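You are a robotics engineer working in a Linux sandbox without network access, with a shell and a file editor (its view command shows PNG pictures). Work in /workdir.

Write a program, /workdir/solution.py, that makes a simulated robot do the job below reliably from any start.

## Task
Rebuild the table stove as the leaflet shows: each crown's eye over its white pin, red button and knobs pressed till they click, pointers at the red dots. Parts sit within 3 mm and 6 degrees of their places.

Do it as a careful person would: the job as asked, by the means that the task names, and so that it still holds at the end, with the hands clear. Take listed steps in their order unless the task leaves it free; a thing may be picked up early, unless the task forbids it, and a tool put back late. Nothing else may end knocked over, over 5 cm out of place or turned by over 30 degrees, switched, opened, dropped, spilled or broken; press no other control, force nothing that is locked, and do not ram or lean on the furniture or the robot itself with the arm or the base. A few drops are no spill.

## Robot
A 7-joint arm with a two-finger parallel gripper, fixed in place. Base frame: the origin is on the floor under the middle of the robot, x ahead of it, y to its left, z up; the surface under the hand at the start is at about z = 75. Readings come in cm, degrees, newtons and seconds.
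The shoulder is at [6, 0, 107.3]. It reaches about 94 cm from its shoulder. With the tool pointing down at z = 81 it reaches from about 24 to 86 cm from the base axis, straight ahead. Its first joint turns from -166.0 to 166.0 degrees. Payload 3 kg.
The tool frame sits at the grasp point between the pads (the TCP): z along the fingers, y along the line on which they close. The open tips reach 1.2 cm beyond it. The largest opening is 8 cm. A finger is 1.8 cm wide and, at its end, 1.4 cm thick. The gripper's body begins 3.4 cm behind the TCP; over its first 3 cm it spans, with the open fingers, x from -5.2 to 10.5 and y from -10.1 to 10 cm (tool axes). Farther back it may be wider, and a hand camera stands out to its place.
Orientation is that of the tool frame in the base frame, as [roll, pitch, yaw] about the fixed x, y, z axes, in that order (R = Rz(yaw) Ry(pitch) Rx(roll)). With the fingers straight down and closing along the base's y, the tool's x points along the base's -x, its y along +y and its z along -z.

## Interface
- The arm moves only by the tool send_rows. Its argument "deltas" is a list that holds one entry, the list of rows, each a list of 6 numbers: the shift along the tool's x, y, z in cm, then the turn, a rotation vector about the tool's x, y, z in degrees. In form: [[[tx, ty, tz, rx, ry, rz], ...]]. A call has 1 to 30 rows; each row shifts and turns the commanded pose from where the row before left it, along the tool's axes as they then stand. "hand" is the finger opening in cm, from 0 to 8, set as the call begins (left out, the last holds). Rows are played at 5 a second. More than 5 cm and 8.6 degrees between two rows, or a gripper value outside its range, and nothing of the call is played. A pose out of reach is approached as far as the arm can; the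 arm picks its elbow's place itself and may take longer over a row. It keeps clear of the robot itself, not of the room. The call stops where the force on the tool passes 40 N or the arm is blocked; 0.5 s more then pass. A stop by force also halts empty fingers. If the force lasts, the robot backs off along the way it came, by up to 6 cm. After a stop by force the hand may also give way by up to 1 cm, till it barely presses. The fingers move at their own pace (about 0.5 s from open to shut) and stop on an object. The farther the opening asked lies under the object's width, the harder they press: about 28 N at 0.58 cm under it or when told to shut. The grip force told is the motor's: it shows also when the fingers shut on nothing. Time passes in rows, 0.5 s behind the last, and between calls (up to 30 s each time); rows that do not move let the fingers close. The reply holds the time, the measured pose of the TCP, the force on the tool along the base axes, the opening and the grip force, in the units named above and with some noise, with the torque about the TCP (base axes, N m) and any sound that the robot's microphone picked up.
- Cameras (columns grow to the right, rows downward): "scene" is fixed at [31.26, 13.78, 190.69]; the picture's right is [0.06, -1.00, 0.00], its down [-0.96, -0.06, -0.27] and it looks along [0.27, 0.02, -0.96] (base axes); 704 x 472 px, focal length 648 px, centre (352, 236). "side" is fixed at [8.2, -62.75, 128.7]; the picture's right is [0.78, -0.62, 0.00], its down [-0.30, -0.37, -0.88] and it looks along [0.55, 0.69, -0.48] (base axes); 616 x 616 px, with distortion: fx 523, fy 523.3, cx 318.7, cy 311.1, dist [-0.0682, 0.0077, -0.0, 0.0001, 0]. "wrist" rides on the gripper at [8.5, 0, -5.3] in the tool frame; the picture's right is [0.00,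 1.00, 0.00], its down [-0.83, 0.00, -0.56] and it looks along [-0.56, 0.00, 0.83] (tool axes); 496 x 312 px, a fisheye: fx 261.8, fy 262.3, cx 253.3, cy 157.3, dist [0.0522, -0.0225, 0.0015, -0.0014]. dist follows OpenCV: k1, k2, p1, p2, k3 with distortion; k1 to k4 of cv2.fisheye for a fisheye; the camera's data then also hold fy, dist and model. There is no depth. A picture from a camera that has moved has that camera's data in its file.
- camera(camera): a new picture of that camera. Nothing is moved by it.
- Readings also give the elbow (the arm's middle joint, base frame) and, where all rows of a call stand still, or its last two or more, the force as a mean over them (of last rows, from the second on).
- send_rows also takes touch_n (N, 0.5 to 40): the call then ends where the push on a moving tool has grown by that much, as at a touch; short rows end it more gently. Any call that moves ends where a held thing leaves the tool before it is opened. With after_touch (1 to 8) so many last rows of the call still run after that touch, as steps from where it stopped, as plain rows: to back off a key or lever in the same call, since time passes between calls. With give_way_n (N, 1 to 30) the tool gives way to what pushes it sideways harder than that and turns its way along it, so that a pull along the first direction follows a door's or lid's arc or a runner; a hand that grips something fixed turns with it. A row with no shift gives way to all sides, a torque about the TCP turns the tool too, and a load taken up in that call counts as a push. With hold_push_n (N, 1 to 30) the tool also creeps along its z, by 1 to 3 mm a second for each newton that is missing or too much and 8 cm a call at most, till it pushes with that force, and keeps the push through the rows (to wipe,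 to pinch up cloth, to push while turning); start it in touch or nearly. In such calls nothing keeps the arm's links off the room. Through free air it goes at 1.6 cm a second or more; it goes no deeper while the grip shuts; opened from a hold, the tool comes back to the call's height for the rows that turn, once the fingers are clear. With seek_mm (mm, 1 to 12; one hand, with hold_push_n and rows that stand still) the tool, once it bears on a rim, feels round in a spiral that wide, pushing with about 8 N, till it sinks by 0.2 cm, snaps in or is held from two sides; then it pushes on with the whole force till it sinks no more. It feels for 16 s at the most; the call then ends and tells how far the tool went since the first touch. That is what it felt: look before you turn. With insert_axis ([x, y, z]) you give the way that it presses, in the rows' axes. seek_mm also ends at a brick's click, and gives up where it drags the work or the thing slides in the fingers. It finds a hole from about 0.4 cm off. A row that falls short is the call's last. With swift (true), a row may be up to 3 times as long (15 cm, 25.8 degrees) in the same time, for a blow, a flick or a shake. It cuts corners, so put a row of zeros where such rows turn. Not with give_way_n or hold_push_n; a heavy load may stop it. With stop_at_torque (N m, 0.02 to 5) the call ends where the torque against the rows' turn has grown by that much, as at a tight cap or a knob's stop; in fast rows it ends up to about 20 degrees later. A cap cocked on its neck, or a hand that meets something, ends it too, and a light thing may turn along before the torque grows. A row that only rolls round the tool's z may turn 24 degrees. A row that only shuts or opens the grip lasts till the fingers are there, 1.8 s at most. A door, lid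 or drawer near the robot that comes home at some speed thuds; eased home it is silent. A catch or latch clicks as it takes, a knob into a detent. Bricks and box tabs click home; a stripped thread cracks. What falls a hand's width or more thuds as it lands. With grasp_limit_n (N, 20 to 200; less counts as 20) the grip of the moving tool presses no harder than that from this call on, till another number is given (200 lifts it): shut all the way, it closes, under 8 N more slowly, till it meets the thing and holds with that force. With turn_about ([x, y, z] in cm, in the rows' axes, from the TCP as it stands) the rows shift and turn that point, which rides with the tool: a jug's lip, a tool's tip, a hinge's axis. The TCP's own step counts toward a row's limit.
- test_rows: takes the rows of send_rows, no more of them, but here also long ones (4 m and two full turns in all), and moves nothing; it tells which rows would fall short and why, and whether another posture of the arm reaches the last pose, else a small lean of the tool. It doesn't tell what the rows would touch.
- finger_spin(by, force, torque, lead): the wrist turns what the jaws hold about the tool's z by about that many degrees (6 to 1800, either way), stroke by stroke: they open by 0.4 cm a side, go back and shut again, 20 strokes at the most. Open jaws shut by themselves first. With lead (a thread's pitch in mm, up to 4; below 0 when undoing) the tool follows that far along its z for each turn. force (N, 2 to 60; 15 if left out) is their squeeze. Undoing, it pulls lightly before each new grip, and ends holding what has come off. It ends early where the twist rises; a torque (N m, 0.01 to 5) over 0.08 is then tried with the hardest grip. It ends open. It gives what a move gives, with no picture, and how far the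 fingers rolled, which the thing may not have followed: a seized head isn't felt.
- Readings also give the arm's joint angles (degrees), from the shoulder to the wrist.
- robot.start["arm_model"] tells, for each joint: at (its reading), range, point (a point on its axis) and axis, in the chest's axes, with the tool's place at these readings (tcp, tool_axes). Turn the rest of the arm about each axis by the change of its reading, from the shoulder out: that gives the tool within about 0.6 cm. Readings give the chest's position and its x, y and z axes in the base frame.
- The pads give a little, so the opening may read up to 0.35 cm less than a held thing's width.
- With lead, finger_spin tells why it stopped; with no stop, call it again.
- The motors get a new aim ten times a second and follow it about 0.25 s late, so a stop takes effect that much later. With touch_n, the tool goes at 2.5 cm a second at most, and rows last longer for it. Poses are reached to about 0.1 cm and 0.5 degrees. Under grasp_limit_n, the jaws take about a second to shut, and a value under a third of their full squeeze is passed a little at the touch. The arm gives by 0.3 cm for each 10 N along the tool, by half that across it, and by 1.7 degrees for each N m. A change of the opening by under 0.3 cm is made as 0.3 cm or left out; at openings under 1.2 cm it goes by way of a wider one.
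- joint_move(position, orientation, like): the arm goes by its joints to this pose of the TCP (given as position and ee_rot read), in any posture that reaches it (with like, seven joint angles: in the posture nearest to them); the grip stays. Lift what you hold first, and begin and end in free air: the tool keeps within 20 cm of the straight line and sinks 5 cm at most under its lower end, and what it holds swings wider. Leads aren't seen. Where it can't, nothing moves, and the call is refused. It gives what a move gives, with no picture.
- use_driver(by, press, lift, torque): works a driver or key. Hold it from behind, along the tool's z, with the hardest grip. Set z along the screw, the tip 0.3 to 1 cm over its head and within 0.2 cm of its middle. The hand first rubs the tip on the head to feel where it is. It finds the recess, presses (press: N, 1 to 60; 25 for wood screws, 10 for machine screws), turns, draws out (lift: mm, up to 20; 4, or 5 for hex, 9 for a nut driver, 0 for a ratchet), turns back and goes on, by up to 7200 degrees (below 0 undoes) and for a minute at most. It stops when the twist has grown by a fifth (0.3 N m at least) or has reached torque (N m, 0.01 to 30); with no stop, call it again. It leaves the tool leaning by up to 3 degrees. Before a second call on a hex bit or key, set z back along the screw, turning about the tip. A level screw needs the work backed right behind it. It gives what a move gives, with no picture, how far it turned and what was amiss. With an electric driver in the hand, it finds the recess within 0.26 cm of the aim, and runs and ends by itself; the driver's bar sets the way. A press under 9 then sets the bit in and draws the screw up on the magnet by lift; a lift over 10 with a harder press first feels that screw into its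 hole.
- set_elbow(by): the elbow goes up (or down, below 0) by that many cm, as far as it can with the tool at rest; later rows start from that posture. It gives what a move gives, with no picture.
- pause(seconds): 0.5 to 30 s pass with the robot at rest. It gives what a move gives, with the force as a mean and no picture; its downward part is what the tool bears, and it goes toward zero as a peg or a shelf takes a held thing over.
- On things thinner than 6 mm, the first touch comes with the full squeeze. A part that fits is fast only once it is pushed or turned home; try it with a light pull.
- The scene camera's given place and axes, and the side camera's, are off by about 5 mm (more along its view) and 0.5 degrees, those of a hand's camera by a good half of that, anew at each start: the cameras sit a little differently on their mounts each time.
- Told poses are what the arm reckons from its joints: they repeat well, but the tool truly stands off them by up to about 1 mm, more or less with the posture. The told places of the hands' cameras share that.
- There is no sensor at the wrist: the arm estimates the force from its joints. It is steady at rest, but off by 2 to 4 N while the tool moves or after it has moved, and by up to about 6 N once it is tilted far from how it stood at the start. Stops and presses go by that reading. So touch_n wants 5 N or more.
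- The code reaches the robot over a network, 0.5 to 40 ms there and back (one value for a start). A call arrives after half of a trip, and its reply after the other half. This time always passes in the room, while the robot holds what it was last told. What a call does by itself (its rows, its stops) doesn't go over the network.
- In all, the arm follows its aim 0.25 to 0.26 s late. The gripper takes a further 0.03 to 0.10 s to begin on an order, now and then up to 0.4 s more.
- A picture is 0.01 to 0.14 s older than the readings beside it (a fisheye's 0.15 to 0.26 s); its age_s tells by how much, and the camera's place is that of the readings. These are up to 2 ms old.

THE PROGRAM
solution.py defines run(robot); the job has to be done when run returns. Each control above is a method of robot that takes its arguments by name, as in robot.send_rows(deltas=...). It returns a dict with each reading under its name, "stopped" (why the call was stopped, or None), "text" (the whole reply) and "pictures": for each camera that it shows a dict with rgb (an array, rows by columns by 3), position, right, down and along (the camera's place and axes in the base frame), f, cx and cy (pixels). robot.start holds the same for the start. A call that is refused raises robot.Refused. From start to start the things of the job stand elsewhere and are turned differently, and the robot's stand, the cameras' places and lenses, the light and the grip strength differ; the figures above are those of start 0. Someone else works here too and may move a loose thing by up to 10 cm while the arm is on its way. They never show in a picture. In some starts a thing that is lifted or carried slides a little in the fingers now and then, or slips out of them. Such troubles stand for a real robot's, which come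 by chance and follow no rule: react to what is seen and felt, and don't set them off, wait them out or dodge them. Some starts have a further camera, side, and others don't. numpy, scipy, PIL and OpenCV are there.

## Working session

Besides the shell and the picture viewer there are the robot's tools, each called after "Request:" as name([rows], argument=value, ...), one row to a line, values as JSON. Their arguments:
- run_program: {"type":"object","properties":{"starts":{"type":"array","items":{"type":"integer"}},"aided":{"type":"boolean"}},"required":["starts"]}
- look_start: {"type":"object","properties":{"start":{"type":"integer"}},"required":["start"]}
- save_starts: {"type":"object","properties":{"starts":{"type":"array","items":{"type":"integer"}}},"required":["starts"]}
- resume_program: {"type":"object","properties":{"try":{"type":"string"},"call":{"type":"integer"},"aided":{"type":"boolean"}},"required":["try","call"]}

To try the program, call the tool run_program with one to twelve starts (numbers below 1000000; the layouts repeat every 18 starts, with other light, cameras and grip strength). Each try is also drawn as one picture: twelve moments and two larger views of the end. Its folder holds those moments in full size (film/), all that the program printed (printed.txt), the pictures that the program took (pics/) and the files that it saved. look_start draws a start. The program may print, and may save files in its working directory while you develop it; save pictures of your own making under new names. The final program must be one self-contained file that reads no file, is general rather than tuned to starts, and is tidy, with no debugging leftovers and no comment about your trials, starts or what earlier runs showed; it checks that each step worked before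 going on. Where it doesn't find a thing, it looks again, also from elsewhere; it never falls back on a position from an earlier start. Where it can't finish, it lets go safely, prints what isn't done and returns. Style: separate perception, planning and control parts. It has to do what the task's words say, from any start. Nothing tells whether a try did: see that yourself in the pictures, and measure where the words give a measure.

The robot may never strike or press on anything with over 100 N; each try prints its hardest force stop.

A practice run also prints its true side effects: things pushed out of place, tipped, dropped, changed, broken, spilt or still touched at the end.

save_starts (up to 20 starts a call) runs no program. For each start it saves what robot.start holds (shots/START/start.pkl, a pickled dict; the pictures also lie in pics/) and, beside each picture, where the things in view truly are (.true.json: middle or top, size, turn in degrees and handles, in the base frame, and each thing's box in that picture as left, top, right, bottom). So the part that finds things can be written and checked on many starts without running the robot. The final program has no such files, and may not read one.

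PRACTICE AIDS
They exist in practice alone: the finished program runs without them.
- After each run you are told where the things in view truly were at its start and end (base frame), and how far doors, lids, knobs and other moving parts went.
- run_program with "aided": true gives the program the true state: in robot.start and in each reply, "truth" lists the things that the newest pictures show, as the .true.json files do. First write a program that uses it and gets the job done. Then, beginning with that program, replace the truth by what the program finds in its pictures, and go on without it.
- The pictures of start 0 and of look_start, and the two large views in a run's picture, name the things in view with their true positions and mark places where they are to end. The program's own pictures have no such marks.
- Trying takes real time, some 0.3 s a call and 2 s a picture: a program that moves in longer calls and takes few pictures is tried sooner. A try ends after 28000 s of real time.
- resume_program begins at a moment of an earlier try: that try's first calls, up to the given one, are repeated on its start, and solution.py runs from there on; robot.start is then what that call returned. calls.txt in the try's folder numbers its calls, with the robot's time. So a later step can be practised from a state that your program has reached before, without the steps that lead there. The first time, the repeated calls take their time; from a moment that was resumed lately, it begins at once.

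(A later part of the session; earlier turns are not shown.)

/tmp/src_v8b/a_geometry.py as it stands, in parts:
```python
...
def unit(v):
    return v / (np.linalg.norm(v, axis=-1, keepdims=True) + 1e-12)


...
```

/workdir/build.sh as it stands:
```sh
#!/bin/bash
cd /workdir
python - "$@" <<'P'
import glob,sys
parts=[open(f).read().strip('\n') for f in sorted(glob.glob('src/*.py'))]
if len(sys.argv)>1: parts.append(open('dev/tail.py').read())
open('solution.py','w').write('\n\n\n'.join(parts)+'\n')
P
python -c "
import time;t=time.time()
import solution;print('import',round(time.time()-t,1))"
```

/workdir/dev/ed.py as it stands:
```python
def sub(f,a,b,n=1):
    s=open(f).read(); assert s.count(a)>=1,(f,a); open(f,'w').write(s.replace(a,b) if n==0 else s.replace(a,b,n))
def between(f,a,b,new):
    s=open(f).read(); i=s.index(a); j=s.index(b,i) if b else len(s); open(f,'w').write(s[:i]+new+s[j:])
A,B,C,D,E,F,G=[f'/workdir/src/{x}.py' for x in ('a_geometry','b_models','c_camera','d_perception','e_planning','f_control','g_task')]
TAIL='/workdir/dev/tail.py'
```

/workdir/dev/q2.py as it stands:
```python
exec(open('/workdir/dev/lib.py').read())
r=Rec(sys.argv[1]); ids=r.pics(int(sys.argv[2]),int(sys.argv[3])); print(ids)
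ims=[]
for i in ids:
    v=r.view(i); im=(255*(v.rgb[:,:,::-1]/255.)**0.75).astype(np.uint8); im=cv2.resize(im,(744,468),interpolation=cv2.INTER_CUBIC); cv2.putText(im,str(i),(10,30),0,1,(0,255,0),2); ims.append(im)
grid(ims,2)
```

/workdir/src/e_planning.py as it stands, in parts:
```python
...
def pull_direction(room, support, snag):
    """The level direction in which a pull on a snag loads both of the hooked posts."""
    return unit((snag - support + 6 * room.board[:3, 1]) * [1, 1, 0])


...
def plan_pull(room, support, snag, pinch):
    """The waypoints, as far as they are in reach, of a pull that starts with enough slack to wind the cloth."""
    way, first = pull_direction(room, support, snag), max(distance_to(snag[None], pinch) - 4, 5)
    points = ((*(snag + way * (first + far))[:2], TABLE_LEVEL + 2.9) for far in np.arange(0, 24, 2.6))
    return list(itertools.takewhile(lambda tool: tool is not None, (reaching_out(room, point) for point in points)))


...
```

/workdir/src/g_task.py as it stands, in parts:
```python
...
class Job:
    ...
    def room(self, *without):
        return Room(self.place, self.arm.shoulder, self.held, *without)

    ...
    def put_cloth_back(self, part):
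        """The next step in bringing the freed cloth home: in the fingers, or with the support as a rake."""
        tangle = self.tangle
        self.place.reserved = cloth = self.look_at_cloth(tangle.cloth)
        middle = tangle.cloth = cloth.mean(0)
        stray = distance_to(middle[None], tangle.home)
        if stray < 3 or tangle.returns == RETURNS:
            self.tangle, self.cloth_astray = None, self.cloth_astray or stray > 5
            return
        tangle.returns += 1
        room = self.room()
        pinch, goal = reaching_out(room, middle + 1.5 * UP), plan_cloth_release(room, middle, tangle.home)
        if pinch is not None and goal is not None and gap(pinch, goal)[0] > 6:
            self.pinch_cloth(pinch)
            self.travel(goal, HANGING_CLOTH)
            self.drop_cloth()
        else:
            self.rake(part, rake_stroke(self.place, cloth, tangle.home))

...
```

Request:
resume_program(try="055_start43", call=305)

```text
start 43: the program ran to its end; ended at 925 s after 248 calls; force stops 7, the hardest at 46 N; side effects: linen towel was pushed out of place; picture: runs/058_start43/film.png
truly, at the start (base frame, cm): cream table stove middle [55.6, 9.8, 79.5], turned -93.0 degrees; steel drip ring middle [56.5, 46.0, 76.9], turned -90.0 degrees; large brass crown middle [77.4, 34.4, 77.2], turned -115.0 degrees; large black burner lid middle [68.2, 34.6, 76.9], turned -90.0 degrees; round pan support middle [79.5, 50.6, 78.0], turned -122.0 degrees; steel drip ring middle [56.9, -25.7, 76.9], turned 89.0 degrees; small brass crown middle [77.4, -12.3, 77.2], turned -65.0 degrees; small black burner lid middle [68.2, -12.6, 76.9], turned -90.0 degrees; round pan support middle [75.3, -28.5, 78.0], turned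 -81.0 degrees; black stove knob middle [60.5, 34.6, 77.4], turned -60.0 degrees; black stove knob middle [49.7, -12.6, 77.4], turned 176.0 degrees; red spark button middle [47.5, -20.3, 75.9], turned 180.0 degrees
truly, at the end (base frame, cm): cream table stove middle [55.5, 9.8, 79.5], turned -93.0 degrees; steel drip ring middle [58.0, 18.4, 82.1], turned 174.0 degrees; large brass crown middle [58.6, 18.5, 83.0], turned -93.0 degrees; large black burner lid middle [58.0, 18.5, 84.0], turned 168.0 degrees; round pan support middle [27.5, 48.5, 76.4], turned -90.0 degrees; steel drip ring middle [57.4, 0.9, 82.1], turned -180.0 degrees; small brass crown middle [57.8, 0.8, 83.0], turned -92.0 degrees; small black burner lid middle [57.2, 0.8, 84.0], turned 13.0 degrees; round pan support middle [75.3, -28.5, 78.0], turned -81.0 degrees; black stove knob middle [60.5, 34.6, 77.4], turned -60.0 degrees; black stove knob middle [49.7, -12.6, 77.4], turned 176.0 degrees; red spark button middle [47.5, -20.3, 75.9], turned 180.0 degrees; red tea towel middle [51.0, 48.8, 77.4], its own corners [[44.5, 42.6, 76.2], [51.1, 61.1, 75.4], [41.1, 51.6, 76.0], [55.7, 40.2, 77.3]], 24% lying open
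state 055_start43@305
#248 t925 >>> FREE after 4
#8 t484 examine left pan support at [27.  52.6 76.4] -> True (27.40 52.52 74.41 yaw -1.2 lean 18.6)
#20 t503 find_snag [6.9 2.3 0. ]
#45 t553    tug 0.38 38.6:1 39.5:3 40.2:3 41.0:3 41.8:1 42.6:2 43.4:4 44.1:6 45.0:7 45.6:10 46.9:8 47.3:11 47.8:16 49.1:16 49.8:13 50.5:17 51.0:24 53.2:4
#64 t590 examine left pan support at [26.8 52.5 76.3] -> True (28.08 51.79 74.10 yaw 0.4 lean 11.6)
#70 t608 find_snag [ 7.1 -1.5  0. ]
#101 t665    tug 0.2 40.1:3 40.9:6 41.5:10 42.7:4 43.2:10 43.8:19 44.8:23 45.2:33 45.4:8! 44.7:2 44.9:3 45.6:9 46.2:16 46.8:30 46.6:14! 46.3:9 46.4:12 46.9:23 46.6:15! 46.2:8 46.5:12 46.9:23 46.7:14! 46.3:9
#120 t698 examine left pan support at [27.7 51.8 76.1] -> True (28.09 47.75 74.06 yaw 0.4 lean 11.6)
#126 t717 find_snag [ 7.2 -0.   0. ]
#153 t756 examine left pan support at [27.  52.4 76.1] -> True (27.31 52.60 74.06 yaw -0.0 lean 13.5)
#159 t767 find_snag [ 7.2 -1.   0. ]
#188 t819    tug 0.23 39.1:2 40.1:3 40.8:3 41.8:1 42.5:1 43.3:2 44.0:2 44.9:2 45.6:3 46.4:4 47.1:5 47.8:11 48.8:12 49.4:16 50.4:18 50.8:28 51.5:38 51.4:9! 50.8:3 51.1:8 51.9:12 53.5:2
#198 t838 examine left pan support at [26.8 52.6 76. ] -> True (28.05 48.62 74.07 yaw 0.5 lean 11.4)
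#204 t849 find_snag [ 6.5 -3.2  0. ]
#237 t905    tug 0.34 39.4:-0 40.2:2 41.1:2 41.9:2 42.5:1 43.5:1 44.2:1 45.0:2 45.9:3 46.5:4 47.2:8 48.0:16 49.2:14 50.1:9 50.2:2! 48.7:-3 48.7:6 49.7:7 50.7:7 51.4:8 51.7:2! 50.2:-2 50.4:6 51.4:6 52.1:7 53.1:7
#248 t925 examine left pan support at [27.7 48.6 76. ] -> True (28.02 48.59 74.08 yaw 0.4 lean 11.5)
```

Request:
resume_program(try="055_start61", call=311)

```text
start 61: the program ran to its end; ended at 696 s after 116 calls; force stops 1, the hardest at 40 N; side effects: linen towel was pushed out of place; picture: runs/059_start61/film.png
truly, at the start (base frame, cm): cream table stove middle [55.6, 9.8, 79.5], turned -93.0 degrees; steel drip ring middle [56.5, 46.0, 76.9], turned -90.0 degrees; large brass crown middle [77.4, 34.4, 77.2], turned -115.0 degrees; large black burner lid middle [68.2, 34.6, 76.9], turned -90.0 degrees; round pan support middle [79.6, 50.6, 78.0], turned -122.0 degrees; steel drip ring middle [56.9, -25.7, 76.9], turned 89.0 degrees; small brass crown middle [77.4, -12.4, 77.2], turned -65.0 degrees; small black burner lid middle [68.2, -12.6, 76.9], turned -90.0 degrees; round pan support middle [75.3, -28.6, 78.0], turned -81.0 degrees; black stove knob middle [60.5, 34.6, 77.4], turned -60.0 degrees; black stove knob middle [49.7, -12.6, 77.4], turned 176.0 degrees; red spark button middle [47.5, -20.3, 75.9], turned 180.0 degrees; grey stove board middle [65.7, 11.0, 75.6], turned -90.0 degrees
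truly, at the end (base frame, cm): cream table stove middle [55.6, 9.8, 79.5], turned -93.0 degrees; steel drip ring middle [58.2, 18.5, 82.1], turned -166.0 degrees; large brass crown middle [58.7, 18.5, 83.0], turned -93.0 degrees; large black burner lid middle [58.2, 18.5, 84.0], turned 2.0 degrees; round pan support middle [27.2, 52.6, 76.3], turned -90.0 degrees; steel drip ring middle [57.3, 0.9, 82.1], turned -174.0 degrees; small brass crown middle [57.9, 0.8, 83.0], turned -93.0 degrees; small black burner lid middle [57.3, 0.8, 84.0], turned -48.0 degrees; round pan support middle [75.3, -28.6, 78.0], turned -81.0 degrees; black stove knob middle [60.5, 34.6, 77.4], turned -60.0 degrees; black stove knob middle [49.7, -12.6, 77.4], turned 176.0 degrees; red spark button middle [47.5, -20.3, 75.9], turned 180.0 degrees; red tea towel middle [54.1, 56.5, 76.9], its own corners [[46.0, 55.7, 75.6], [66.0, 61.1, 75.1], [53.2, 68.2, 75.3], [42.0, 53.1, 75.1]], 28% lying open
state 055_start61@311
#116 t696 >>> FREE after 2
#8 t491 examine left pan support at [27.1 52.9 75.9] -> True (27.66 53.01 74.41 yaw 0.7 lean 17.8)
#20 t510 find_snag [6.8 2.5 0. ]
#45 t560    tug 0.22 38.8:-1 39.5:2 40.5:2 41.2:1 42.0:1 42.8:0 43.5:3 44.5:4 45.1:4 45.9:5 46.8:7 47.5:6 48.3:9 49.1:12 49.9:11 50.8:10 51.6:11 52.8:4
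#64 t597 examine left pan support at [27.  53.  76.3] -> True (27.59 52.51 74.09 yaw 84.7 lean 13.0)
#70 t615 find_snag [6.6 2.9 0. ]
#106 t677    tug 0.35 38.2:10 39.3:15 40.0:23 41.2:22 42.3:17 42.5:22 43.7:18 44.6:12 44.9:17 45.6:24 46.6:27 47.4:29 48.3:28 48.7:37 49.2:3! 47.7:1 48.2:2 49.1:4 49.8:5 50.7:6 51.5:8 52.1:12 53.3:10 54.0:8 54.5:12 55.6:10 56.1:15 56.7:21 59.1:-0
#116 t696 examine left pan support at [27.1 52.5 76.1] -> True (27.74 52.57 74.06 yaw -0.4 lean 11.9)
```

Request:
resume_program(try="055_start79", call=305)

```text
start 79: the program ran to its end; ended at 726 s after 123 calls; force stops 1, the hardest at 50 N; side effects: linen towel was pushed out of place; picture: runs/060_start79/film.png
truly, at the start (base frame, cm): cream table stove middle [55.6, 9.8, 79.5], turned -93.0 degrees; steel drip ring middle [56.5, 46.0, 76.9], turned -90.0 degrees; large brass crown middle [77.4, 34.4, 77.2], turned -115.0 degrees; large black burner lid middle [68.2, 34.6, 76.9], turned -90.0 degrees; round pan support middle [79.5, 50.6, 78.0], turned -122.0 degrees; steel drip ring middle [56.9, -25.7, 76.9], turned 89.0 degrees; small brass crown middle [77.4, -12.3, 77.2], turned -65.0 degrees; small black burner lid middle [68.2, -12.6, 76.9], turned -90.0 degrees; round pan support middle [75.3, -28.5, 78.0], turned -81.0 degrees; black stove knob middle [60.5, 34.6, 77.4], turned -60.0 degrees; black stove knob middle [49.7, -12.6, 77.4], turned 176.0 degrees; red spark button middle [47.5, -20.3, 75.9], turned 180.0 degrees; grey stove board middle [65.7, 11.0, 75.6], turned -90.0 degrees
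truly, at the end (base frame, cm): cream table stove middle [56.7, 9.6, 79.5], turned -94.0 degrees; steel drip ring middle [59.4, 18.3, 82.1], turned -174.0 degrees; large brass crown middle [59.9, 18.2, 83.0], turned -94.0 degrees; large black burner lid middle [59.3, 18.3, 84.0], turned 61.0 degrees; round pan support middle [27.2, 46.5, 76.3], turned -90.0 degrees; steel drip ring middle [58.2, 0.7, 82.1], turned 166.0 degrees; small brass crown middle [58.8, 0.7, 83.0], turned -94.0 degrees; small black burner lid middle [58.1, 0.8, 84.0], turned 2.0 degrees; round pan support middle [75.4, -29.5, 78.0], turned -85.0 degrees; black stove knob middle [63.8, 34.3, 77.4], turned -63.0 degrees; black stove knob middle [50.6, -12.2, 77.4], turned 173.0 degrees; red spark button middle [47.5, -20.3, 75.9], turned 180.0 degrees; red tea towel middle [48.9, 49.4, 76.8], its own corners [[50.1, 39.0, 75.1], [41.0, 56.8, 75.2], [36.9, 58.2, 75.1], [60.4, 45.9, 76.3]], 26% lying open
state 055_start79@305
#123 t726 >>> FREE after 2
#8 t512 examine left pan support at [27.1 52.7 76.4] -> True (27.54 53.01 74.43 yaw 93.1 lean 17.0)
#20 t530 find_snag [6.4 3.3 0. ]
#52 t586    tug 0.29 38.5:1 39.1:3 40.0:2 40.7:4 41.5:4 42.4:4 43.1:6 43.9:7 44.5:11 45.7:7 46.1:11 46.8:17 47.5:23 49.4:11 49.5:12 50.8:3 51.1:4 51.7:8 52.5:12 53.1:20 53.8:30 55.5:16 56.0:16 57.0:2
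#62 t604 examine left pan support at [27.  53.  76.4] -> True (28.17 51.63 74.19 yaw 0.1 lean 11.3)
#68 t616 find_snag [ 6.8 -2.4  0. ]
#99 t670    tug 0.41 39.3:10 39.9:19 40.5:33 42.4:27 42.6:28 44.9:1 44.3:1 45.2:1 45.9:2 46.8:4 47.6:3 48.0:11 49.0:16 50.0:15 50.9:16 51.6:14 52.5:13 52.7:22 53.1:37 53.1:9! 52.9:3 52.9:8 53.2:22 55.8:3
#109 t688 examine left pan support at [27.8 51.6 76.2] -> False (28.17 51.63 74.19 yaw 0.1 lean 11.3)
#123 t726 examine left pan support at [27.6 46.5 76.6] -> True (27.81 46.48 74.17 yaw 0.1 lean 12.1)
```

```bash
cd /workdir && python - <<'E'
exec(open('dev/ed.py').read())
sub(E,'''    """The level direction in which a pull on a snag loads both of the hooked posts."""
    return unit((snag - support + 6 * room.board[:3, 1]) * [1, 1, 0])''','''    """The level direction of a pull on a snag that neither swings a hooked support nor slides it along the edge."""
    return unit((snag - support + 30 * room.board[:3, 1]) * [1, 1, 0])''')
sub(E,'''    """The waypoints, as far as they are in reach, of a pull that starts with enough slack to wind the cloth."""''','''    """The waypoints in reach of a slightly rising pull that starts with enough slack to wind the cloth."""''')
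sub(E,"TABLE_LEVEL + 2.9) for far in","TABLE_LEVEL + 2.9 + 0.13 * far) for far in")
sub(G,'''            self.tangle, self.cloth_astray = None, self.cloth_astray or stray > 5
''','''            self.tangle, self.disturbed = None, True
            self.cloth_astray |= bool(stray > 5)
''')
E
./build.sh dev; cp -r src /tmp/src_v9
```

```text
import 1.2
```

Request:
run_program(starts=[25,37,38,51,97,55,56,69])

```text
start 25: the program ran to its end; ended at 1630 s after 1033 calls; force stops 3, the hardest at 48 N; side effects: none; picture: runs/061_start25/film.png
truly, at the start (base frame, cm): cream table stove middle [55.6, 9.8, 79.5], turned -93.0 degrees; steel drip ring middle [56.5, 46.0, 76.9], turned -90.0 degrees; large brass crown middle [77.4, 34.4, 77.2], turned -115.0 degrees; large black burner lid middle [68.2, 34.6, 76.9], turned -90.0 degrees; round pan support middle [79.5, 50.6, 78.0], turned -122.0 degrees; steel drip ring middle [56.9, -25.7, 76.9], turned 89.0 degrees; small brass crown middle [77.4, -12.3, 77.2], turned -65.0 degrees; small black burner lid middle [68.2, -12.6, 76.9], turned -90.0 degrees; round pan support middle [75.3, -28.5, 78.0], turned -81.0 degrees; black stove knob middle [60.5, 34.6, 77.4], turned -60.0 degrees; black stove knob middle [49.7, -12.6, 77.4], turned 176.0 degrees; red spark button middle [47.5, -20.3, 75.9], turned 180.0 degrees
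truly, at the end (base frame, cm): cream table stove middle [55.5, 9.8, 79.5], turned -93.0 degrees; steel drip ring middle [58.0, 18.5, 82.1], turned 175.0 degrees; large brass crown middle [58.6, 18.5, 83.0], turned -93.0 degrees; large black burner lid middle [58.0, 18.4, 84.0], turned -176.0 degrees; round pan support middle [58.0, 18.5, 83.7], turned -3.0 degrees; steel drip ring middle [57.4, 0.9, 82.1], turned 136.0 degrees; small brass crown middle [57.9, 0.9, 83.0], turned -93.0 degrees; small black burner lid middle [57.3, 0.9, 84.0], turned -79.0 degrees; round pan support middle [57.3, 0.9, 83.7], turned 177.0 degrees; black stove knob middle [46.5, 19.0, 81.9], turned -93.0 degrees; black stove knob middle [45.7, 1.4, 81.9], turned -93.0 degrees; red spark button middle [46.1, 10.2, 81.5], turned -156.0 degrees
#636 t1076 >>> The right pan support: the stove is not where it was seen.
#1033 t1630 >>> The stove is rebuilt.

start 37: the program ran to its end; ended at 1108 s after 684 calls; force stops 0; side effects: none; picture: runs/061_start37/film.png
truly, at the start (base frame, cm): cream table stove middle [62.7, 21.0, 80.0], turned -90.0 degrees; steel drip ring middle [56.5, 56.0, 76.9], turned -90.0 degrees; large brass crown middle [77.4, 44.4, 77.2], turned -115.0 degrees; large black burner lid middle [68.2, 44.6, 76.9], turned -90.0 degrees; round pan support middle [73.5, 56.2, 78.5], turned -100.0 degrees; steel drip ring middle [54.5, -20.1, 76.9], turned 172.0 degrees; small brass crown middle [77.4, -2.4, 77.2], turned -65.0 degrees; small black burner lid middle [68.2, -2.6, 76.9], turned -90.0 degrees; round pan support middle [78.3, -17.0, 78.0], turned 7.0 degrees; black stove knob middle [60.5, 44.6, 77.4], turned -60.0 degrees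; black stove knob middle [58.4, -10.0, 77.4], turned 100.0 degrees; red spark button middle [55.4, -5.6, 77.1], turned -168.0 degrees; grey stove board middle [65.7, 21.0, 75.6], turned -90.0 degrees
truly, at the end (base frame, cm): cream table stove middle [62.7, 21.0, 80.0], turned -90.0 degrees; steel drip ring middle [65.1, 29.9, 82.4], turned -166.0 degrees; large brass crown middle [65.7, 29.8, 83.2], turned -90.0 degrees; large black burner lid middle [65.1, 29.8, 84.3], turned 123.0 degrees; round pan support middle [65.1, 29.8, 84.0], turned 0.0 degrees; steel drip ring middle [65.2, 12.1, 82.4], turned 153.0 degrees; small brass crown middle [65.7, 12.2, 83.2], turned -91.0 degrees; small black burner lid middle [65.1, 12.2, 84.3], turned 179.0 degrees; round pan support middle [65.1, 12.2, 84.0], turned 0.0 degrees; black stove knob middle [53.4, 29.8, 83.0], turned -90.0 degrees; black stove knob middle [53.4, 12.2, 83.0], turned -90.0 degrees; red spark button middle [53.4, 21.0, 82.6], turned -114.0 degrees
#33 t77 >>> The left drip ring: it is no longer where it was.
#369 t580 >>> The right pan support: the fingers did not close on the cloth.
#684 t1108 >>> The stove is rebuilt.

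start 38: the program ran to its end; ended at 1471 s after 715 calls; force stops 0; side effects: none; picture: runs/061_start38/film.png
truly, at the start (base frame, cm): cream table stove middle [67.7, 16.0, 80.0], turned -90.0 degrees; steel drip ring middle [61.5, 51.0, 76.9], turned -90.0 degrees; large brass crown middle [82.4, 39.4, 77.2], turned -115.0 degrees; large black burner lid middle [73.2, 39.6, 76.9], turned -90.0 degrees; round pan support middle [78.5, 51.2, 78.5], turned -100.0 degrees; steel drip ring middle [52.6, -18.4, 76.7], turned 143.0 degrees; small brass crown middle [81.7, -9.8, 77.2], turned 61.0 degrees; small black burner lid middle [73.2, -7.6, 76.9], turned -90.0 degrees; round pan support middle [83.8, -24.5, 78.0], turned 14.0 degrees; black stove knob middle [65.5, 39.6, 77.4], turned -60.0 degrees; black stove knob middle [65.5, -7.6, 77.4], turned -120.0 degrees; red spark button middle [63.9, -12.5, 77.1], turned 161.0 degrees
truly, at the end (base frame, cm): cream table stove middle [67.7, 16.0, 80.0], turned -90.0 degrees; steel drip ring middle [70.0, 25.0, 82.4], turned -170.0 degrees; large brass crown middle [43.6, 29.7, 76.0], turned -18.0 degrees; large black burner lid middle [43.6, 29.2, 77.1], turned -83.0 degrees; round pan support middle [43.7, 48.8, 77.4], turned 147.0 degrees; steel drip ring middle [70.1, 7.2, 82.4], turned 113.0 degrees; small brass crown middle [70.7, 7.2, 83.2], turned -90.0 degrees; small black burner lid middle [70.3, 7.2, 84.3], turned 16.0 degrees; round pan support middle [83.8, -24.5, 78.0], turned 14.0 degrees; black stove knob middle [65.5, 39.6, 77.4], turned -60.0 degrees; black stove knob middle [65.5, -7.6, 77.4], turned -120.0 degrees; red spark button middle [63.9, -12.5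, 77.1], turned 161.0 degrees; grey stove board middle [70.7, 16.0, 75.6], turned -90.0 degrees; table stove leaflet middle [98.5, 16.0, 88.3], turned -90.0 degrees
#297 t471 >>> The left pan support: the arm fell short of its goal.
#457 t816 >>> The large crown: it is not to be seen.
#519 t972 >>> The large crown: it is not to be seen.
#585 t1138 >>> The large crown: it is not to be seen.
#646 t1295 >>> The large crown: it is not to be seen.
#713 t1464 >>> The large crown: it is not to be seen.
#714 t1469 >>> Stopped: too many attempts have failed.
#715 t1470 >>> Not done: the large crown is not on its seat; the large lid is not on its seat; the left pan support is not on its seat; the right pan support is not on its seat; the left knob is not on its seat; the right knob is not on its seat; the red button is not on its seat.

start 51: the program ran to its end; ended at 1097 s after 693 calls; force stops 0; side effects: none; picture: runs/061_start51/film.png
truly, at the start (base frame, cm): cream table stove middle [62.7, 21.0, 80.0], turned -90.0 degrees; steel drip ring middle [56.5, 56.0, 76.9], turned -90.0 degrees; large brass crown middle [77.4, 44.4, 77.2], turned -115.0 degrees; large black burner lid middle [68.2, 44.6, 76.9], turned -90.0 degrees; round pan support middle [73.5, 56.2, 78.5], turned -100.0 degrees; steel drip ring middle [48.5, -18.9, 76.6], turned -17.0 degrees; small brass crown middle [77.4, -2.4, 77.2], turned -65.0 degrees; small black burner lid middle [68.2, -2.6, 76.9], turned -90.0 degrees; round pan support middle [77.8, -22.6, 78.0], turned -68.0 degrees; black stove knob middle [60.5, 44.6, 77.4], turned -60.0 degrees; black stove knob middle [61.5, -9.2, 77.4], turned 6.0 degrees; red spark button middle [53.5, -4.9, 77.1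], turned -132.0 degrees; grey stove board middle [65.7, 21.0, 75.6], turned -90.0 degrees
truly, at the end (base frame, cm): cream table stove middle [62.7, 21.0, 80.0], turned -90.0 degrees; steel drip ring middle [65.1, 29.8, 82.4], turned -161.0 degrees; large brass crown middle [65.7, 29.8, 83.2], turned -90.0 degrees; large black burner lid middle [65.2, 29.8, 84.3], turned 122.0 degrees; round pan support middle [65.2, 29.8, 84.0], turned 0.0 degrees; steel drip ring middle [65.2, 12.1, 82.4], turned 18.0 degrees; small brass crown middle [65.7, 12.2, 83.2], turned -90.0 degrees; small black burner lid middle [65.2, 12.1, 84.3], turned -32.0 degrees; round pan support middle [65.1, 12.2, 84.0], turned -90.0 degrees; black stove knob middle [53.4, 29.8, 83.0], turned -90.0 degrees; black stove knob middle [53.4, 12.2, 83.0], turned -90.0 degrees; red spark button middle [53.4, 21.0, 82.6], turned -72.0 degrees
#693 t1097 >>> The stove is rebuilt.

start 97: the program ran to its end; ended at 1187 s after 731 calls; force stops 4, the hardest at 44 N; side effects: none; picture: runs/061_start97/film.png
truly, at the start (base frame, cm): cream table stove middle [55.6, 9.8, 79.5], turned -93.0 degrees; steel drip ring middle [56.5, 46.0, 76.9], turned -90.0 degrees; large brass crown middle [77.4, 34.4, 77.2], turned -115.0 degrees; large black burner lid middle [68.2, 34.6, 76.9], turned -90.0 degrees; round pan support middle [79.6, 50.6, 78.0], turned -122.0 degrees; steel drip ring middle [56.9, -25.7, 76.9], turned 89.0 degrees; small brass crown middle [77.4, -12.4, 77.2], turned -65.0 degrees; small black burner lid middle [68.2, -12.6, 76.9], turned -90.0 degrees; round pan support middle [75.3, -28.6, 78.0], turned -81.0 degrees; black stove knob middle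 [60.5, 34.6, 77.4], turned -60.0 degrees; black stove knob middle [49.7, -12.6, 77.4], turned 176.0 degrees; red spark button middle [47.5, -20.3, 75.9], turned 180.0 degrees
truly, at the end (base frame, cm): cream table stove middle [55.6, 9.8, 79.5], turned -93.0 degrees; steel drip ring middle [58.2, 18.5, 82.1], turned 169.0 degrees; large brass crown middle [58.6, 18.5, 83.0], turned -92.0 degrees; large black burner lid middle [58.1, 18.5, 84.0], turned -13.0 degrees; round pan support middle [58.1, 18.5, 83.7], turned -93.0 degrees; steel drip ring middle [57.4, 0.8, 82.1], turned -169.0 degrees; small brass crown middle [57.9, 0.9, 83.0], turned -93.0 degrees; small black burner lid middle [57.3, 1.0, 84.0], turned -1.0 degrees; round pan support middle [57.2, 0.9, 83.7], turned 177.0 degrees; black stove knob middle [46.5, 19.0, 81.9], turned -93.0 degrees; black stove knob middle [45.7, 1.4, 81.9], turned -93.0 degrees; red spark button middle [46.1, 10.2, 81.5], turned -169.0 degrees
#731 t1187 >>> The stove is rebuilt.

start 55: the program ran to its end; ended at 1391 s after 830 calls; force stops 0; side effects: none; picture: runs/061_start55/film.png
truly, at the start (base frame, cm): cream table stove middle [62.7, 21.0, 80.0], turned -90.0 degrees; steel drip ring middle [56.5, 56.0, 76.9], turned -90.0 degrees; large brass crown middle [77.4, 44.4, 77.2], turned -115.0 degrees; large black burner lid middle [68.2, 44.6, 76.9], turned -90.0 degrees; round pan support middle [73.5, 56.2, 78.5], turned -100.0 degrees; steel drip ring middle [54.5, -20.1, 76.9], turned 172.0 degrees; small brass crown middle [77.4, -2.4, 77.2], turned -65.0 degrees; small black burner lid middle [68.2, -2.6, 76.9], turned -90.0 degrees; round pan support middle [78.3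, -17.0, 78.0], turned 7.0 degrees; black stove knob middle [60.5, 44.6, 77.4], turned -60.0 degrees; black stove knob middle [58.4, -10.0, 77.4], turned 100.0 degrees; red spark button middle [55.4, -5.6, 77.1], turned -168.0 degrees
truly, at the end (base frame, cm): cream table stove middle [62.7, 21.0, 80.0], turned -90.0 degrees; steel drip ring middle [65.0, 29.8, 82.4], turned -168.0 degrees; large brass crown middle [65.7, 29.8, 83.2], turned -91.0 degrees; large black burner lid middle [65.1, 29.8, 84.3], turned -5.0 degrees; round pan support middle [65.1, 29.8, 84.0], turned 0.0 degrees; steel drip ring middle [65.1, 12.1, 82.4], turned -161.0 degrees; small brass crown middle [65.7, 12.2, 83.2], turned -90.0 degrees; small black burner lid middle [65.2, 12.1, 84.3], turned -37.0 degrees; round pan support middle [65.1, 12.2, 84.0], turned 0.0 degrees; black stove knob middle [53.4, 29.8, 83.0], turned -90.0 degrees; black stove knob middle [53.4, 12.2, 83.0], turned -89.0 degrees; red spark button middle [53.4, 21.0, 82.6], turned -113.0 degrees
#475 t816 >>> The right pan support: the cloth is out of reach.
#496 t853 >>> The right pan support: there is no free way.
#499 t862 >>> Letting go: it slipped out of the fingers.
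#535 t928 >>> The right pan support: the arm fell short of its goal.
#578 t1004 >>> The right pan support: the arm fell short of its goal.
#671 t1155 >>> The left knob: it can't be seated as it is held.
#830 t1391 >>> The stove is rebuilt.

start 56: the program ran to its end; ended at 1249 s after 769 calls; force stops 1, the hardest at 43 N; side effects: none; picture: runs/061_start56/film.png
truly, at the start (base frame, cm): cream table stove middle [67.7, 16.0, 80.0], turned -90.0 degrees; steel drip ring middle [61.5, 51.0, 76.9], turned -90.0 degrees; large brass crown middle [82.4, 39.4, 77.2], turned -115.0 degrees; large black burner lid middle [73.2, 39.6, 76.9], turned -90.0 degrees; round pan support middle [78.5, 51.2, 78.5], turned -100.0 degrees; steel drip ring middle [52.5, -18.4, 76.7], turned 143.0 degrees; small brass crown middle [81.7, -9.8, 77.2], turned 61.0 degrees; small black burner lid middle [73.2, -7.6, 76.9], turned -90.0 degrees; round pan support middle [83.8, -24.5, 78.0], turned 14.0 degrees; black stove knob middle [65.5, 39.6, 77.4], turned -60.0 degrees; black stove knob middle [65.5, -7.6, 77.4], turned -120.0 degrees; red spark button middle [63.9, -12.5, 77.1], turned 161.0 degrees
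truly, at the end (base frame, cm): cream table stove middle [67.7, 16.0, 80.0], turned -90.0 degrees; steel drip ring middle [70.1, 24.8, 82.4], turned -164.0 degrees; large brass crown middle [70.7, 24.8, 83.2], turned -91.0 degrees; large black burner lid middle [70.2, 24.9, 84.3], turned -12.0 degrees; round pan support middle [70.0, 24.9, 84.0], turned 0.0 degrees; steel drip ring middle [70.1, 7.2, 82.4], turned 115.0 degrees; small brass crown middle [70.7, 7.2, 83.2], turned -90.0 degrees; small black burner lid middle [70.0, 7.2, 84.3], turned -166.0 degrees; round pan support middle [70.2, 7.3, 84.0], turned 90.0 degrees; black stove knob middle [58.4, 24.8, 83.0], turned -90.0 degrees; black stove knob middle [58.4, 7.2, 83.0], turned -90.0 degrees; red spark button middle [58.4, 16.0, 82.6], turned 28.0 degrees
#601 t1002 >>> The left knob: it can't be seated as it is held.
#769 t1248 >>> The stove is rebuilt.

start 69: the program ran to its end; ended at 1145 s after 722 calls; force stops 0; side effects: none; picture: runs/061_start69/film.png
truly, at the start (base frame, cm): cream table stove middle [62.7, 21.0, 80.0], turned -90.0 degrees; steel drip ring middle [56.5, 56.0, 76.9], turned -90.0 degrees; large brass crown middle [77.4, 44.4, 77.2], turned -115.0 degrees; large black burner lid middle [68.2, 44.6, 76.9], turned -90.0 degrees; round pan support middle [73.5, 56.2, 78.5], turned -100.0 degrees; steel drip ring middle [48.5, -18.9, 76.6], turned -17.0 degrees; small brass crown middle [77.4, -2.4, 77.2], turned -65.0 degrees; small black burner lid middle [68.2, -2.6, 76.9], turned -90.0 degrees; round pan support middle [77.8, -22.6, 78.0], turned -68.0 degrees; black stove knob middle [60.5, 44.6, 77.4], turned -60.0 degrees; black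 stove knob middle [61.5, -9.2, 77.4], turned 6.0 degrees; red spark button middle [53.5, -4.9, 77.1], turned -132.0 degrees
truly, at the end (base frame, cm): cream table stove middle [62.7, 21.0, 80.0], turned -90.0 degrees; steel drip ring middle [65.1, 29.8, 82.4], turned -175.0 degrees; large brass crown middle [65.6, 29.8, 83.2], turned -90.0 degrees; large black burner lid middle [65.1, 29.8, 84.3], turned -151.0 degrees; round pan support middle [65.0, 29.8, 84.0], turned 0.0 degrees; steel drip ring middle [65.1, 12.1, 82.4], turned -31.0 degrees; small brass crown middle [65.7, 12.2, 83.2], turned -89.0 degrees; small black burner lid middle [65.3, 12.1, 84.3], turned -8.0 degrees; round pan support middle [65.1, 12.2, 84.0], turned -90.0 degrees; black stove knob middle [53.4, 29.8, 83.0], turned -90.0 degrees; black stove knob middle [53.4, 12.2, 83.0], turned -90.0 degrees; red spark button middle [53.4, 21.0, 82.6], turned -69.0 degrees
#309 t458 >>> The right pan support: it is no longer where it was.
#491 t793 >>> The right pan support: the cloth is out of reach.
#501 t811 >>> The right pan support: the cloth is out of reach.
#510 t829 >>> The right pan support: the cloth is out of reach.
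#519 t847 >>> The right pan support: the cloth is out of reach.
#722 t1145 >>> The stove is rebuilt.
```

```bash
cd /workdir && export OMP_NUM_THREADS=1 OPENBLAS_NUM_THREADS=1; grep -v "  fit in\|  refit\|turn in\|is_home\|find_snag\|swing_to" runs/061_start38/log.txt | cut -c1-330 | awk -F'[# ]' '$2>268 && $2<460'; python dev/q2.py 061_start38 275 330
```

```text
#270 t416 sits_well small lid True 1v [0.02 0.08 -0.04 | -0.8 -0.4 0.0] sight 1.00
#270 t416 advance ==== small lid True
#276 t425   identify 2 views score 0.74 marks 0.68 (78.45 51.22 76.33 yaw 80.0 lean 0.1)
#276 t425 examine left pan support at [78.5 51.2 78. ] -> True (78.45 51.22 76.33 yaw 80.0 lean 0.1)
#276 t425 plan_grasp left pan support cost 0.4 [4.70 4.70 4.12 | -7.1 17.1 44.6] head -145 lean 18 reach 68.1 bend 35 roll -180
#288 t446 find_in_hand score 0.81 change [0.08 0.02 -0.10 | 0.3 0.3 -0.4] width 0.67
#294 t460 find_in_hand score 0.76 change [-0.13 -0.01 -0.08 | -1.3 14.6 2.3] width 0.67
#297 t471 >>> The left pan support: the arm fell short of its goal.
#298 t472 plan_set_down (44.10 48.70 75.00 yaw 60.0 lean 0.0) head 103 lean 33 reach 66.9 bend 80 roll -32
#314 t498   identify 2 views score 0.66 marks 0.69 (43.65 48.81 75.11 yaw 57.0 lean 0.2)
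#314 t498 examine left pan support at [44.1 48.7 77. ] -> True (43.65 48.81 75.11 yaw 57.0 lean 0.2)
#323 t513 sits_well small lid True 3v [0.02 0.13 0.04 | -1.3 -0.6 0.0] sight 1.00
#323 t513 sits_well large lid False 3v [-0.08 -0.08 0.02 | -1.1 2.0 -0.0] sight 1.00
#332 t524 sits_well large lid False 3v [-0.08 -0.08 0.02 | -1.1 2.0 -0.0] sight 1.00
#332 t524 sits_well small crown True 3v [0.05 0.01 0.30 | -1.3 0.3 -0.7] sight 0.59
#332 t524 sits_well large crown False 3v [-0.10 0.09 -0.18 | 1.2 0.0 0.5] sight 0.55
#341 t536 sits_well large crown False 3v [-0.10 0.09 -0.18 | 1.2 0.0 0.5] sight 0.56
#341 t536 sits_well right drip ring True 3v [0.09 -0.02 -0.12 | -0.2 0.5 -0.0] sight 0.84
#341 t536 sits_well left drip ring True 3v [-0.15 -0.09 -0.10 | -0.0 -0.2 -0.0] sight 0.77
#341 t536 inspect ==== ['large crown', 'large lid', 'left pan support', 'right pan support', 'left knob', 'right knob', 'red button']
#341 t536 advance ==== left pan support False
#347 t544   identify 2 views score 0.00 marks 0.42 (69.86 23.86 80.40 yaw 76.6 lean 6.3)
#347 t544   identify 2 views score 0.11 marks 0.25 (69.51 26.51 86.44 yaw -5.3 lean 159.9)
#347 t544 examine large crown at [70.1 24.9 83.1] -> False (70.16 24.92 82.00 yaw -89.5 lean 1.2)
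#349 t554 take_stock large crown (68.25 29.19 81.73 yaw 80.1 lean 0.0); large lid (81.67 -21.33 76.20 yaw -0.0 lean 0.0); left pan support (43.62 48.87 74.89 yaw 56.9 lean 0.8); right pan support (83.92 -24.62 75.05 yaw 14.3 lean 6.4); left knob (65.44 39.60 76.20 yaw -56.7 lean 0.9); right knob (65.46 -7.64 76.20 yaw -122.4 lea
#349 t554 candidates large crown [[68.2, 29.2, 82.8]]
#355 t574   identify 2 views score 0.29 marks 0.27 (68.25 29.02 82.12 yaw 73.9 lean 5.3)
#355 t574   identify 2 views score 0.29 marks 0.33 (68.26 27.91 86.34 yaw -87.7 lean 148.7)
#355 t574 examine large crown at [68.2 29.2 82.8] -> False (68.25 29.19 81.73 yaw 80.1 lean 0.0)
#357 t583 take_stock large crown (68.25 29.20 81.73 yaw 80.1 lean 0.0); large lid (79.61 -23.72 76.20 yaw 0.0 lean 0.1); left pan support (43.62 48.87 74.89 yaw 56.9 lean 0.8); right pan support (83.91 -24.60 75.09 yaw 14.3 lean 6.5); left knob (65.44 39.60 76.20 yaw -56.8 lean 0.9); right knob (65.47 -7.63 76.20 yaw -122.6 lean
#357 t583 candidates large crown [[68.2, 29.2, 82.8]]
#360 t598 candidates large crown [[69.3, 32.4, 82.8]]
#366 t607   identify 2 views score 0.32 marks 0.14 (67.89 29.29 83.07 yaw 85.4 lean 14.2)
#366 t607   identify 2 views score 0.57 marks 0.49 (68.37 28.27 85.81 yaw -108.6 lean 154.0)
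#366 t607 examine large crown at [69.3 32.4 82.8] -> True (68.37 28.27 85.81 yaw -108.6 lean 154.0)
#366 t607 plan_grasp large crown NONE
#366 t607 plan_grasp large crown cost 19.4 [0.46 0.38 1.44 | -110.1 -40.1 -99.2] head 116 lean 58 reach 63.5 bend 76 roll -46
#376 t625 plan_set_down (41.96 28.28 76.97 yaw -15.0 lean 60.0) head -155 lean 36 reach 50.1 bend 65 roll -174
#380 t638    ! stopped in row 16: the force on the tool changed by as much  None [41.17, 27.88, 78.33] [0.4, -0.1, -1.8] 5.52 
#382 t641 advance ==== large crown False
#390 t651 draw_in 38 [40.3, -29.1, 2.5, 140.4, 1.5, 68.7, -154.5]
#393 t655   identify 2 views score 0.05 marks 0.34 (43.64 29.17 75.78 yaw -17.9 lean 5.6)
#393 t655   identify 2 views score 0.07 marks 0.24 (43.53 29.20 75.64 yaw -12.9 lean 3.3)
#393 t655 examine large crown at [42.  28.3 76. ] -> False (42.03 28.28 75.00 yaw -14.9 lean 0.0)
#395 t660 take_stock large crown None; large lid (43.57 29.25 75.00 yaw -0.0 lean 0.0); left pan support (43.62 48.87 74.89 yaw 56.9 lean 0.8); right pan support (83.91 -24.60 75.09 yaw 14.3 lean 6.5); left knob (65.44 39.60 76.20 yaw -56.5 lean 0.9); right knob (65.47 -7.63 76.20 yaw -122.8 lean 0.6); red button (63.85 -12.57 7
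#395 t660 candidates large crown []
#397 t677 take_stock large crown None; large lid (43.57 29.25 75.00 yaw -0.0 lean 0.0); left pan support (43.62 48.87 74.89 yaw 56.9 lean 0.8); right pan support (83.91 -24.60 75.10 yaw 14.3 lean 6.5); left knob (65.45 39.60 76.20 yaw -56.5 lean 0.9); right knob (65.47 -7.63 76.20 yaw -123.6 lean 0.6); red button (63.85 -12.57 7
#397 t677 candidates large crown []
#400 t694 candidates large crown []
#403 t700 candidates large crown []
#406 t706 candidates large crown []
#409 t711 candidates large crown []
#412 t718 candidates large crown []
#415 t725 candidates large crown [[43.6, 28.3, 76.0]]
#421 t735   identify 2 views score 0.02 marks 0.07 (43.61 29.18 75.73 yaw 2.3 lean 7.5)
#421 t735   identify 2 views score 0.05 marks 0.10 (43.57 29.20 75.67 yaw 1.5 lean 4.5)
#421 t735 examine large crown at [43.6 28.3 76. ] -> False None
#424 t744 candidates large crown []
#427 t752 candidates large crown []
#430 t760 candidates large crown []
#433 t768 candidates large crown [[93.5, -18.4, 76.0]]
#442 t779   identify 2 views score 0.15 marks 0.28 (92.52 -19.44 76.16 yaw 112.0 lean 9.6)
#442 t779   identify 2 views score 0.14 marks 0.26 (90.76 -18.84 77.67 yaw 111.5 lean 39.4)
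#442 t779 examine large crown at [ 93.5 -18.4  76. ] -> False None
#446 t790 candidates large crown []
#450 t801 candidates large crown []
#451 t806 draw_in -54 [-55.3, -26.6, -5.2, 138.2, -2.5, 68.4, -59.4]
#457 t816   identify 2 views score 0.00 marks 0.00 (70.22 25.41 79.59 yaw 0.0 lean 0.0)
#457 t816   identify 2 views score 0.00 marks 0.25 (70.03 24.38 83.13 yaw -85.2 lean 136.1)
#457 t816 examine large crown at [70.1 24.8 83.2] -> False None
#457 t816 >>> The large crown: it is not to be seen.
#459 t824 draw_in 20 [21.3, -31.3, 1.3, 142.0, 0.9, 68.9, -79.4]
[276, 281, 288, 294, 311, 314, 317, 320, 323, 326, 329]
```

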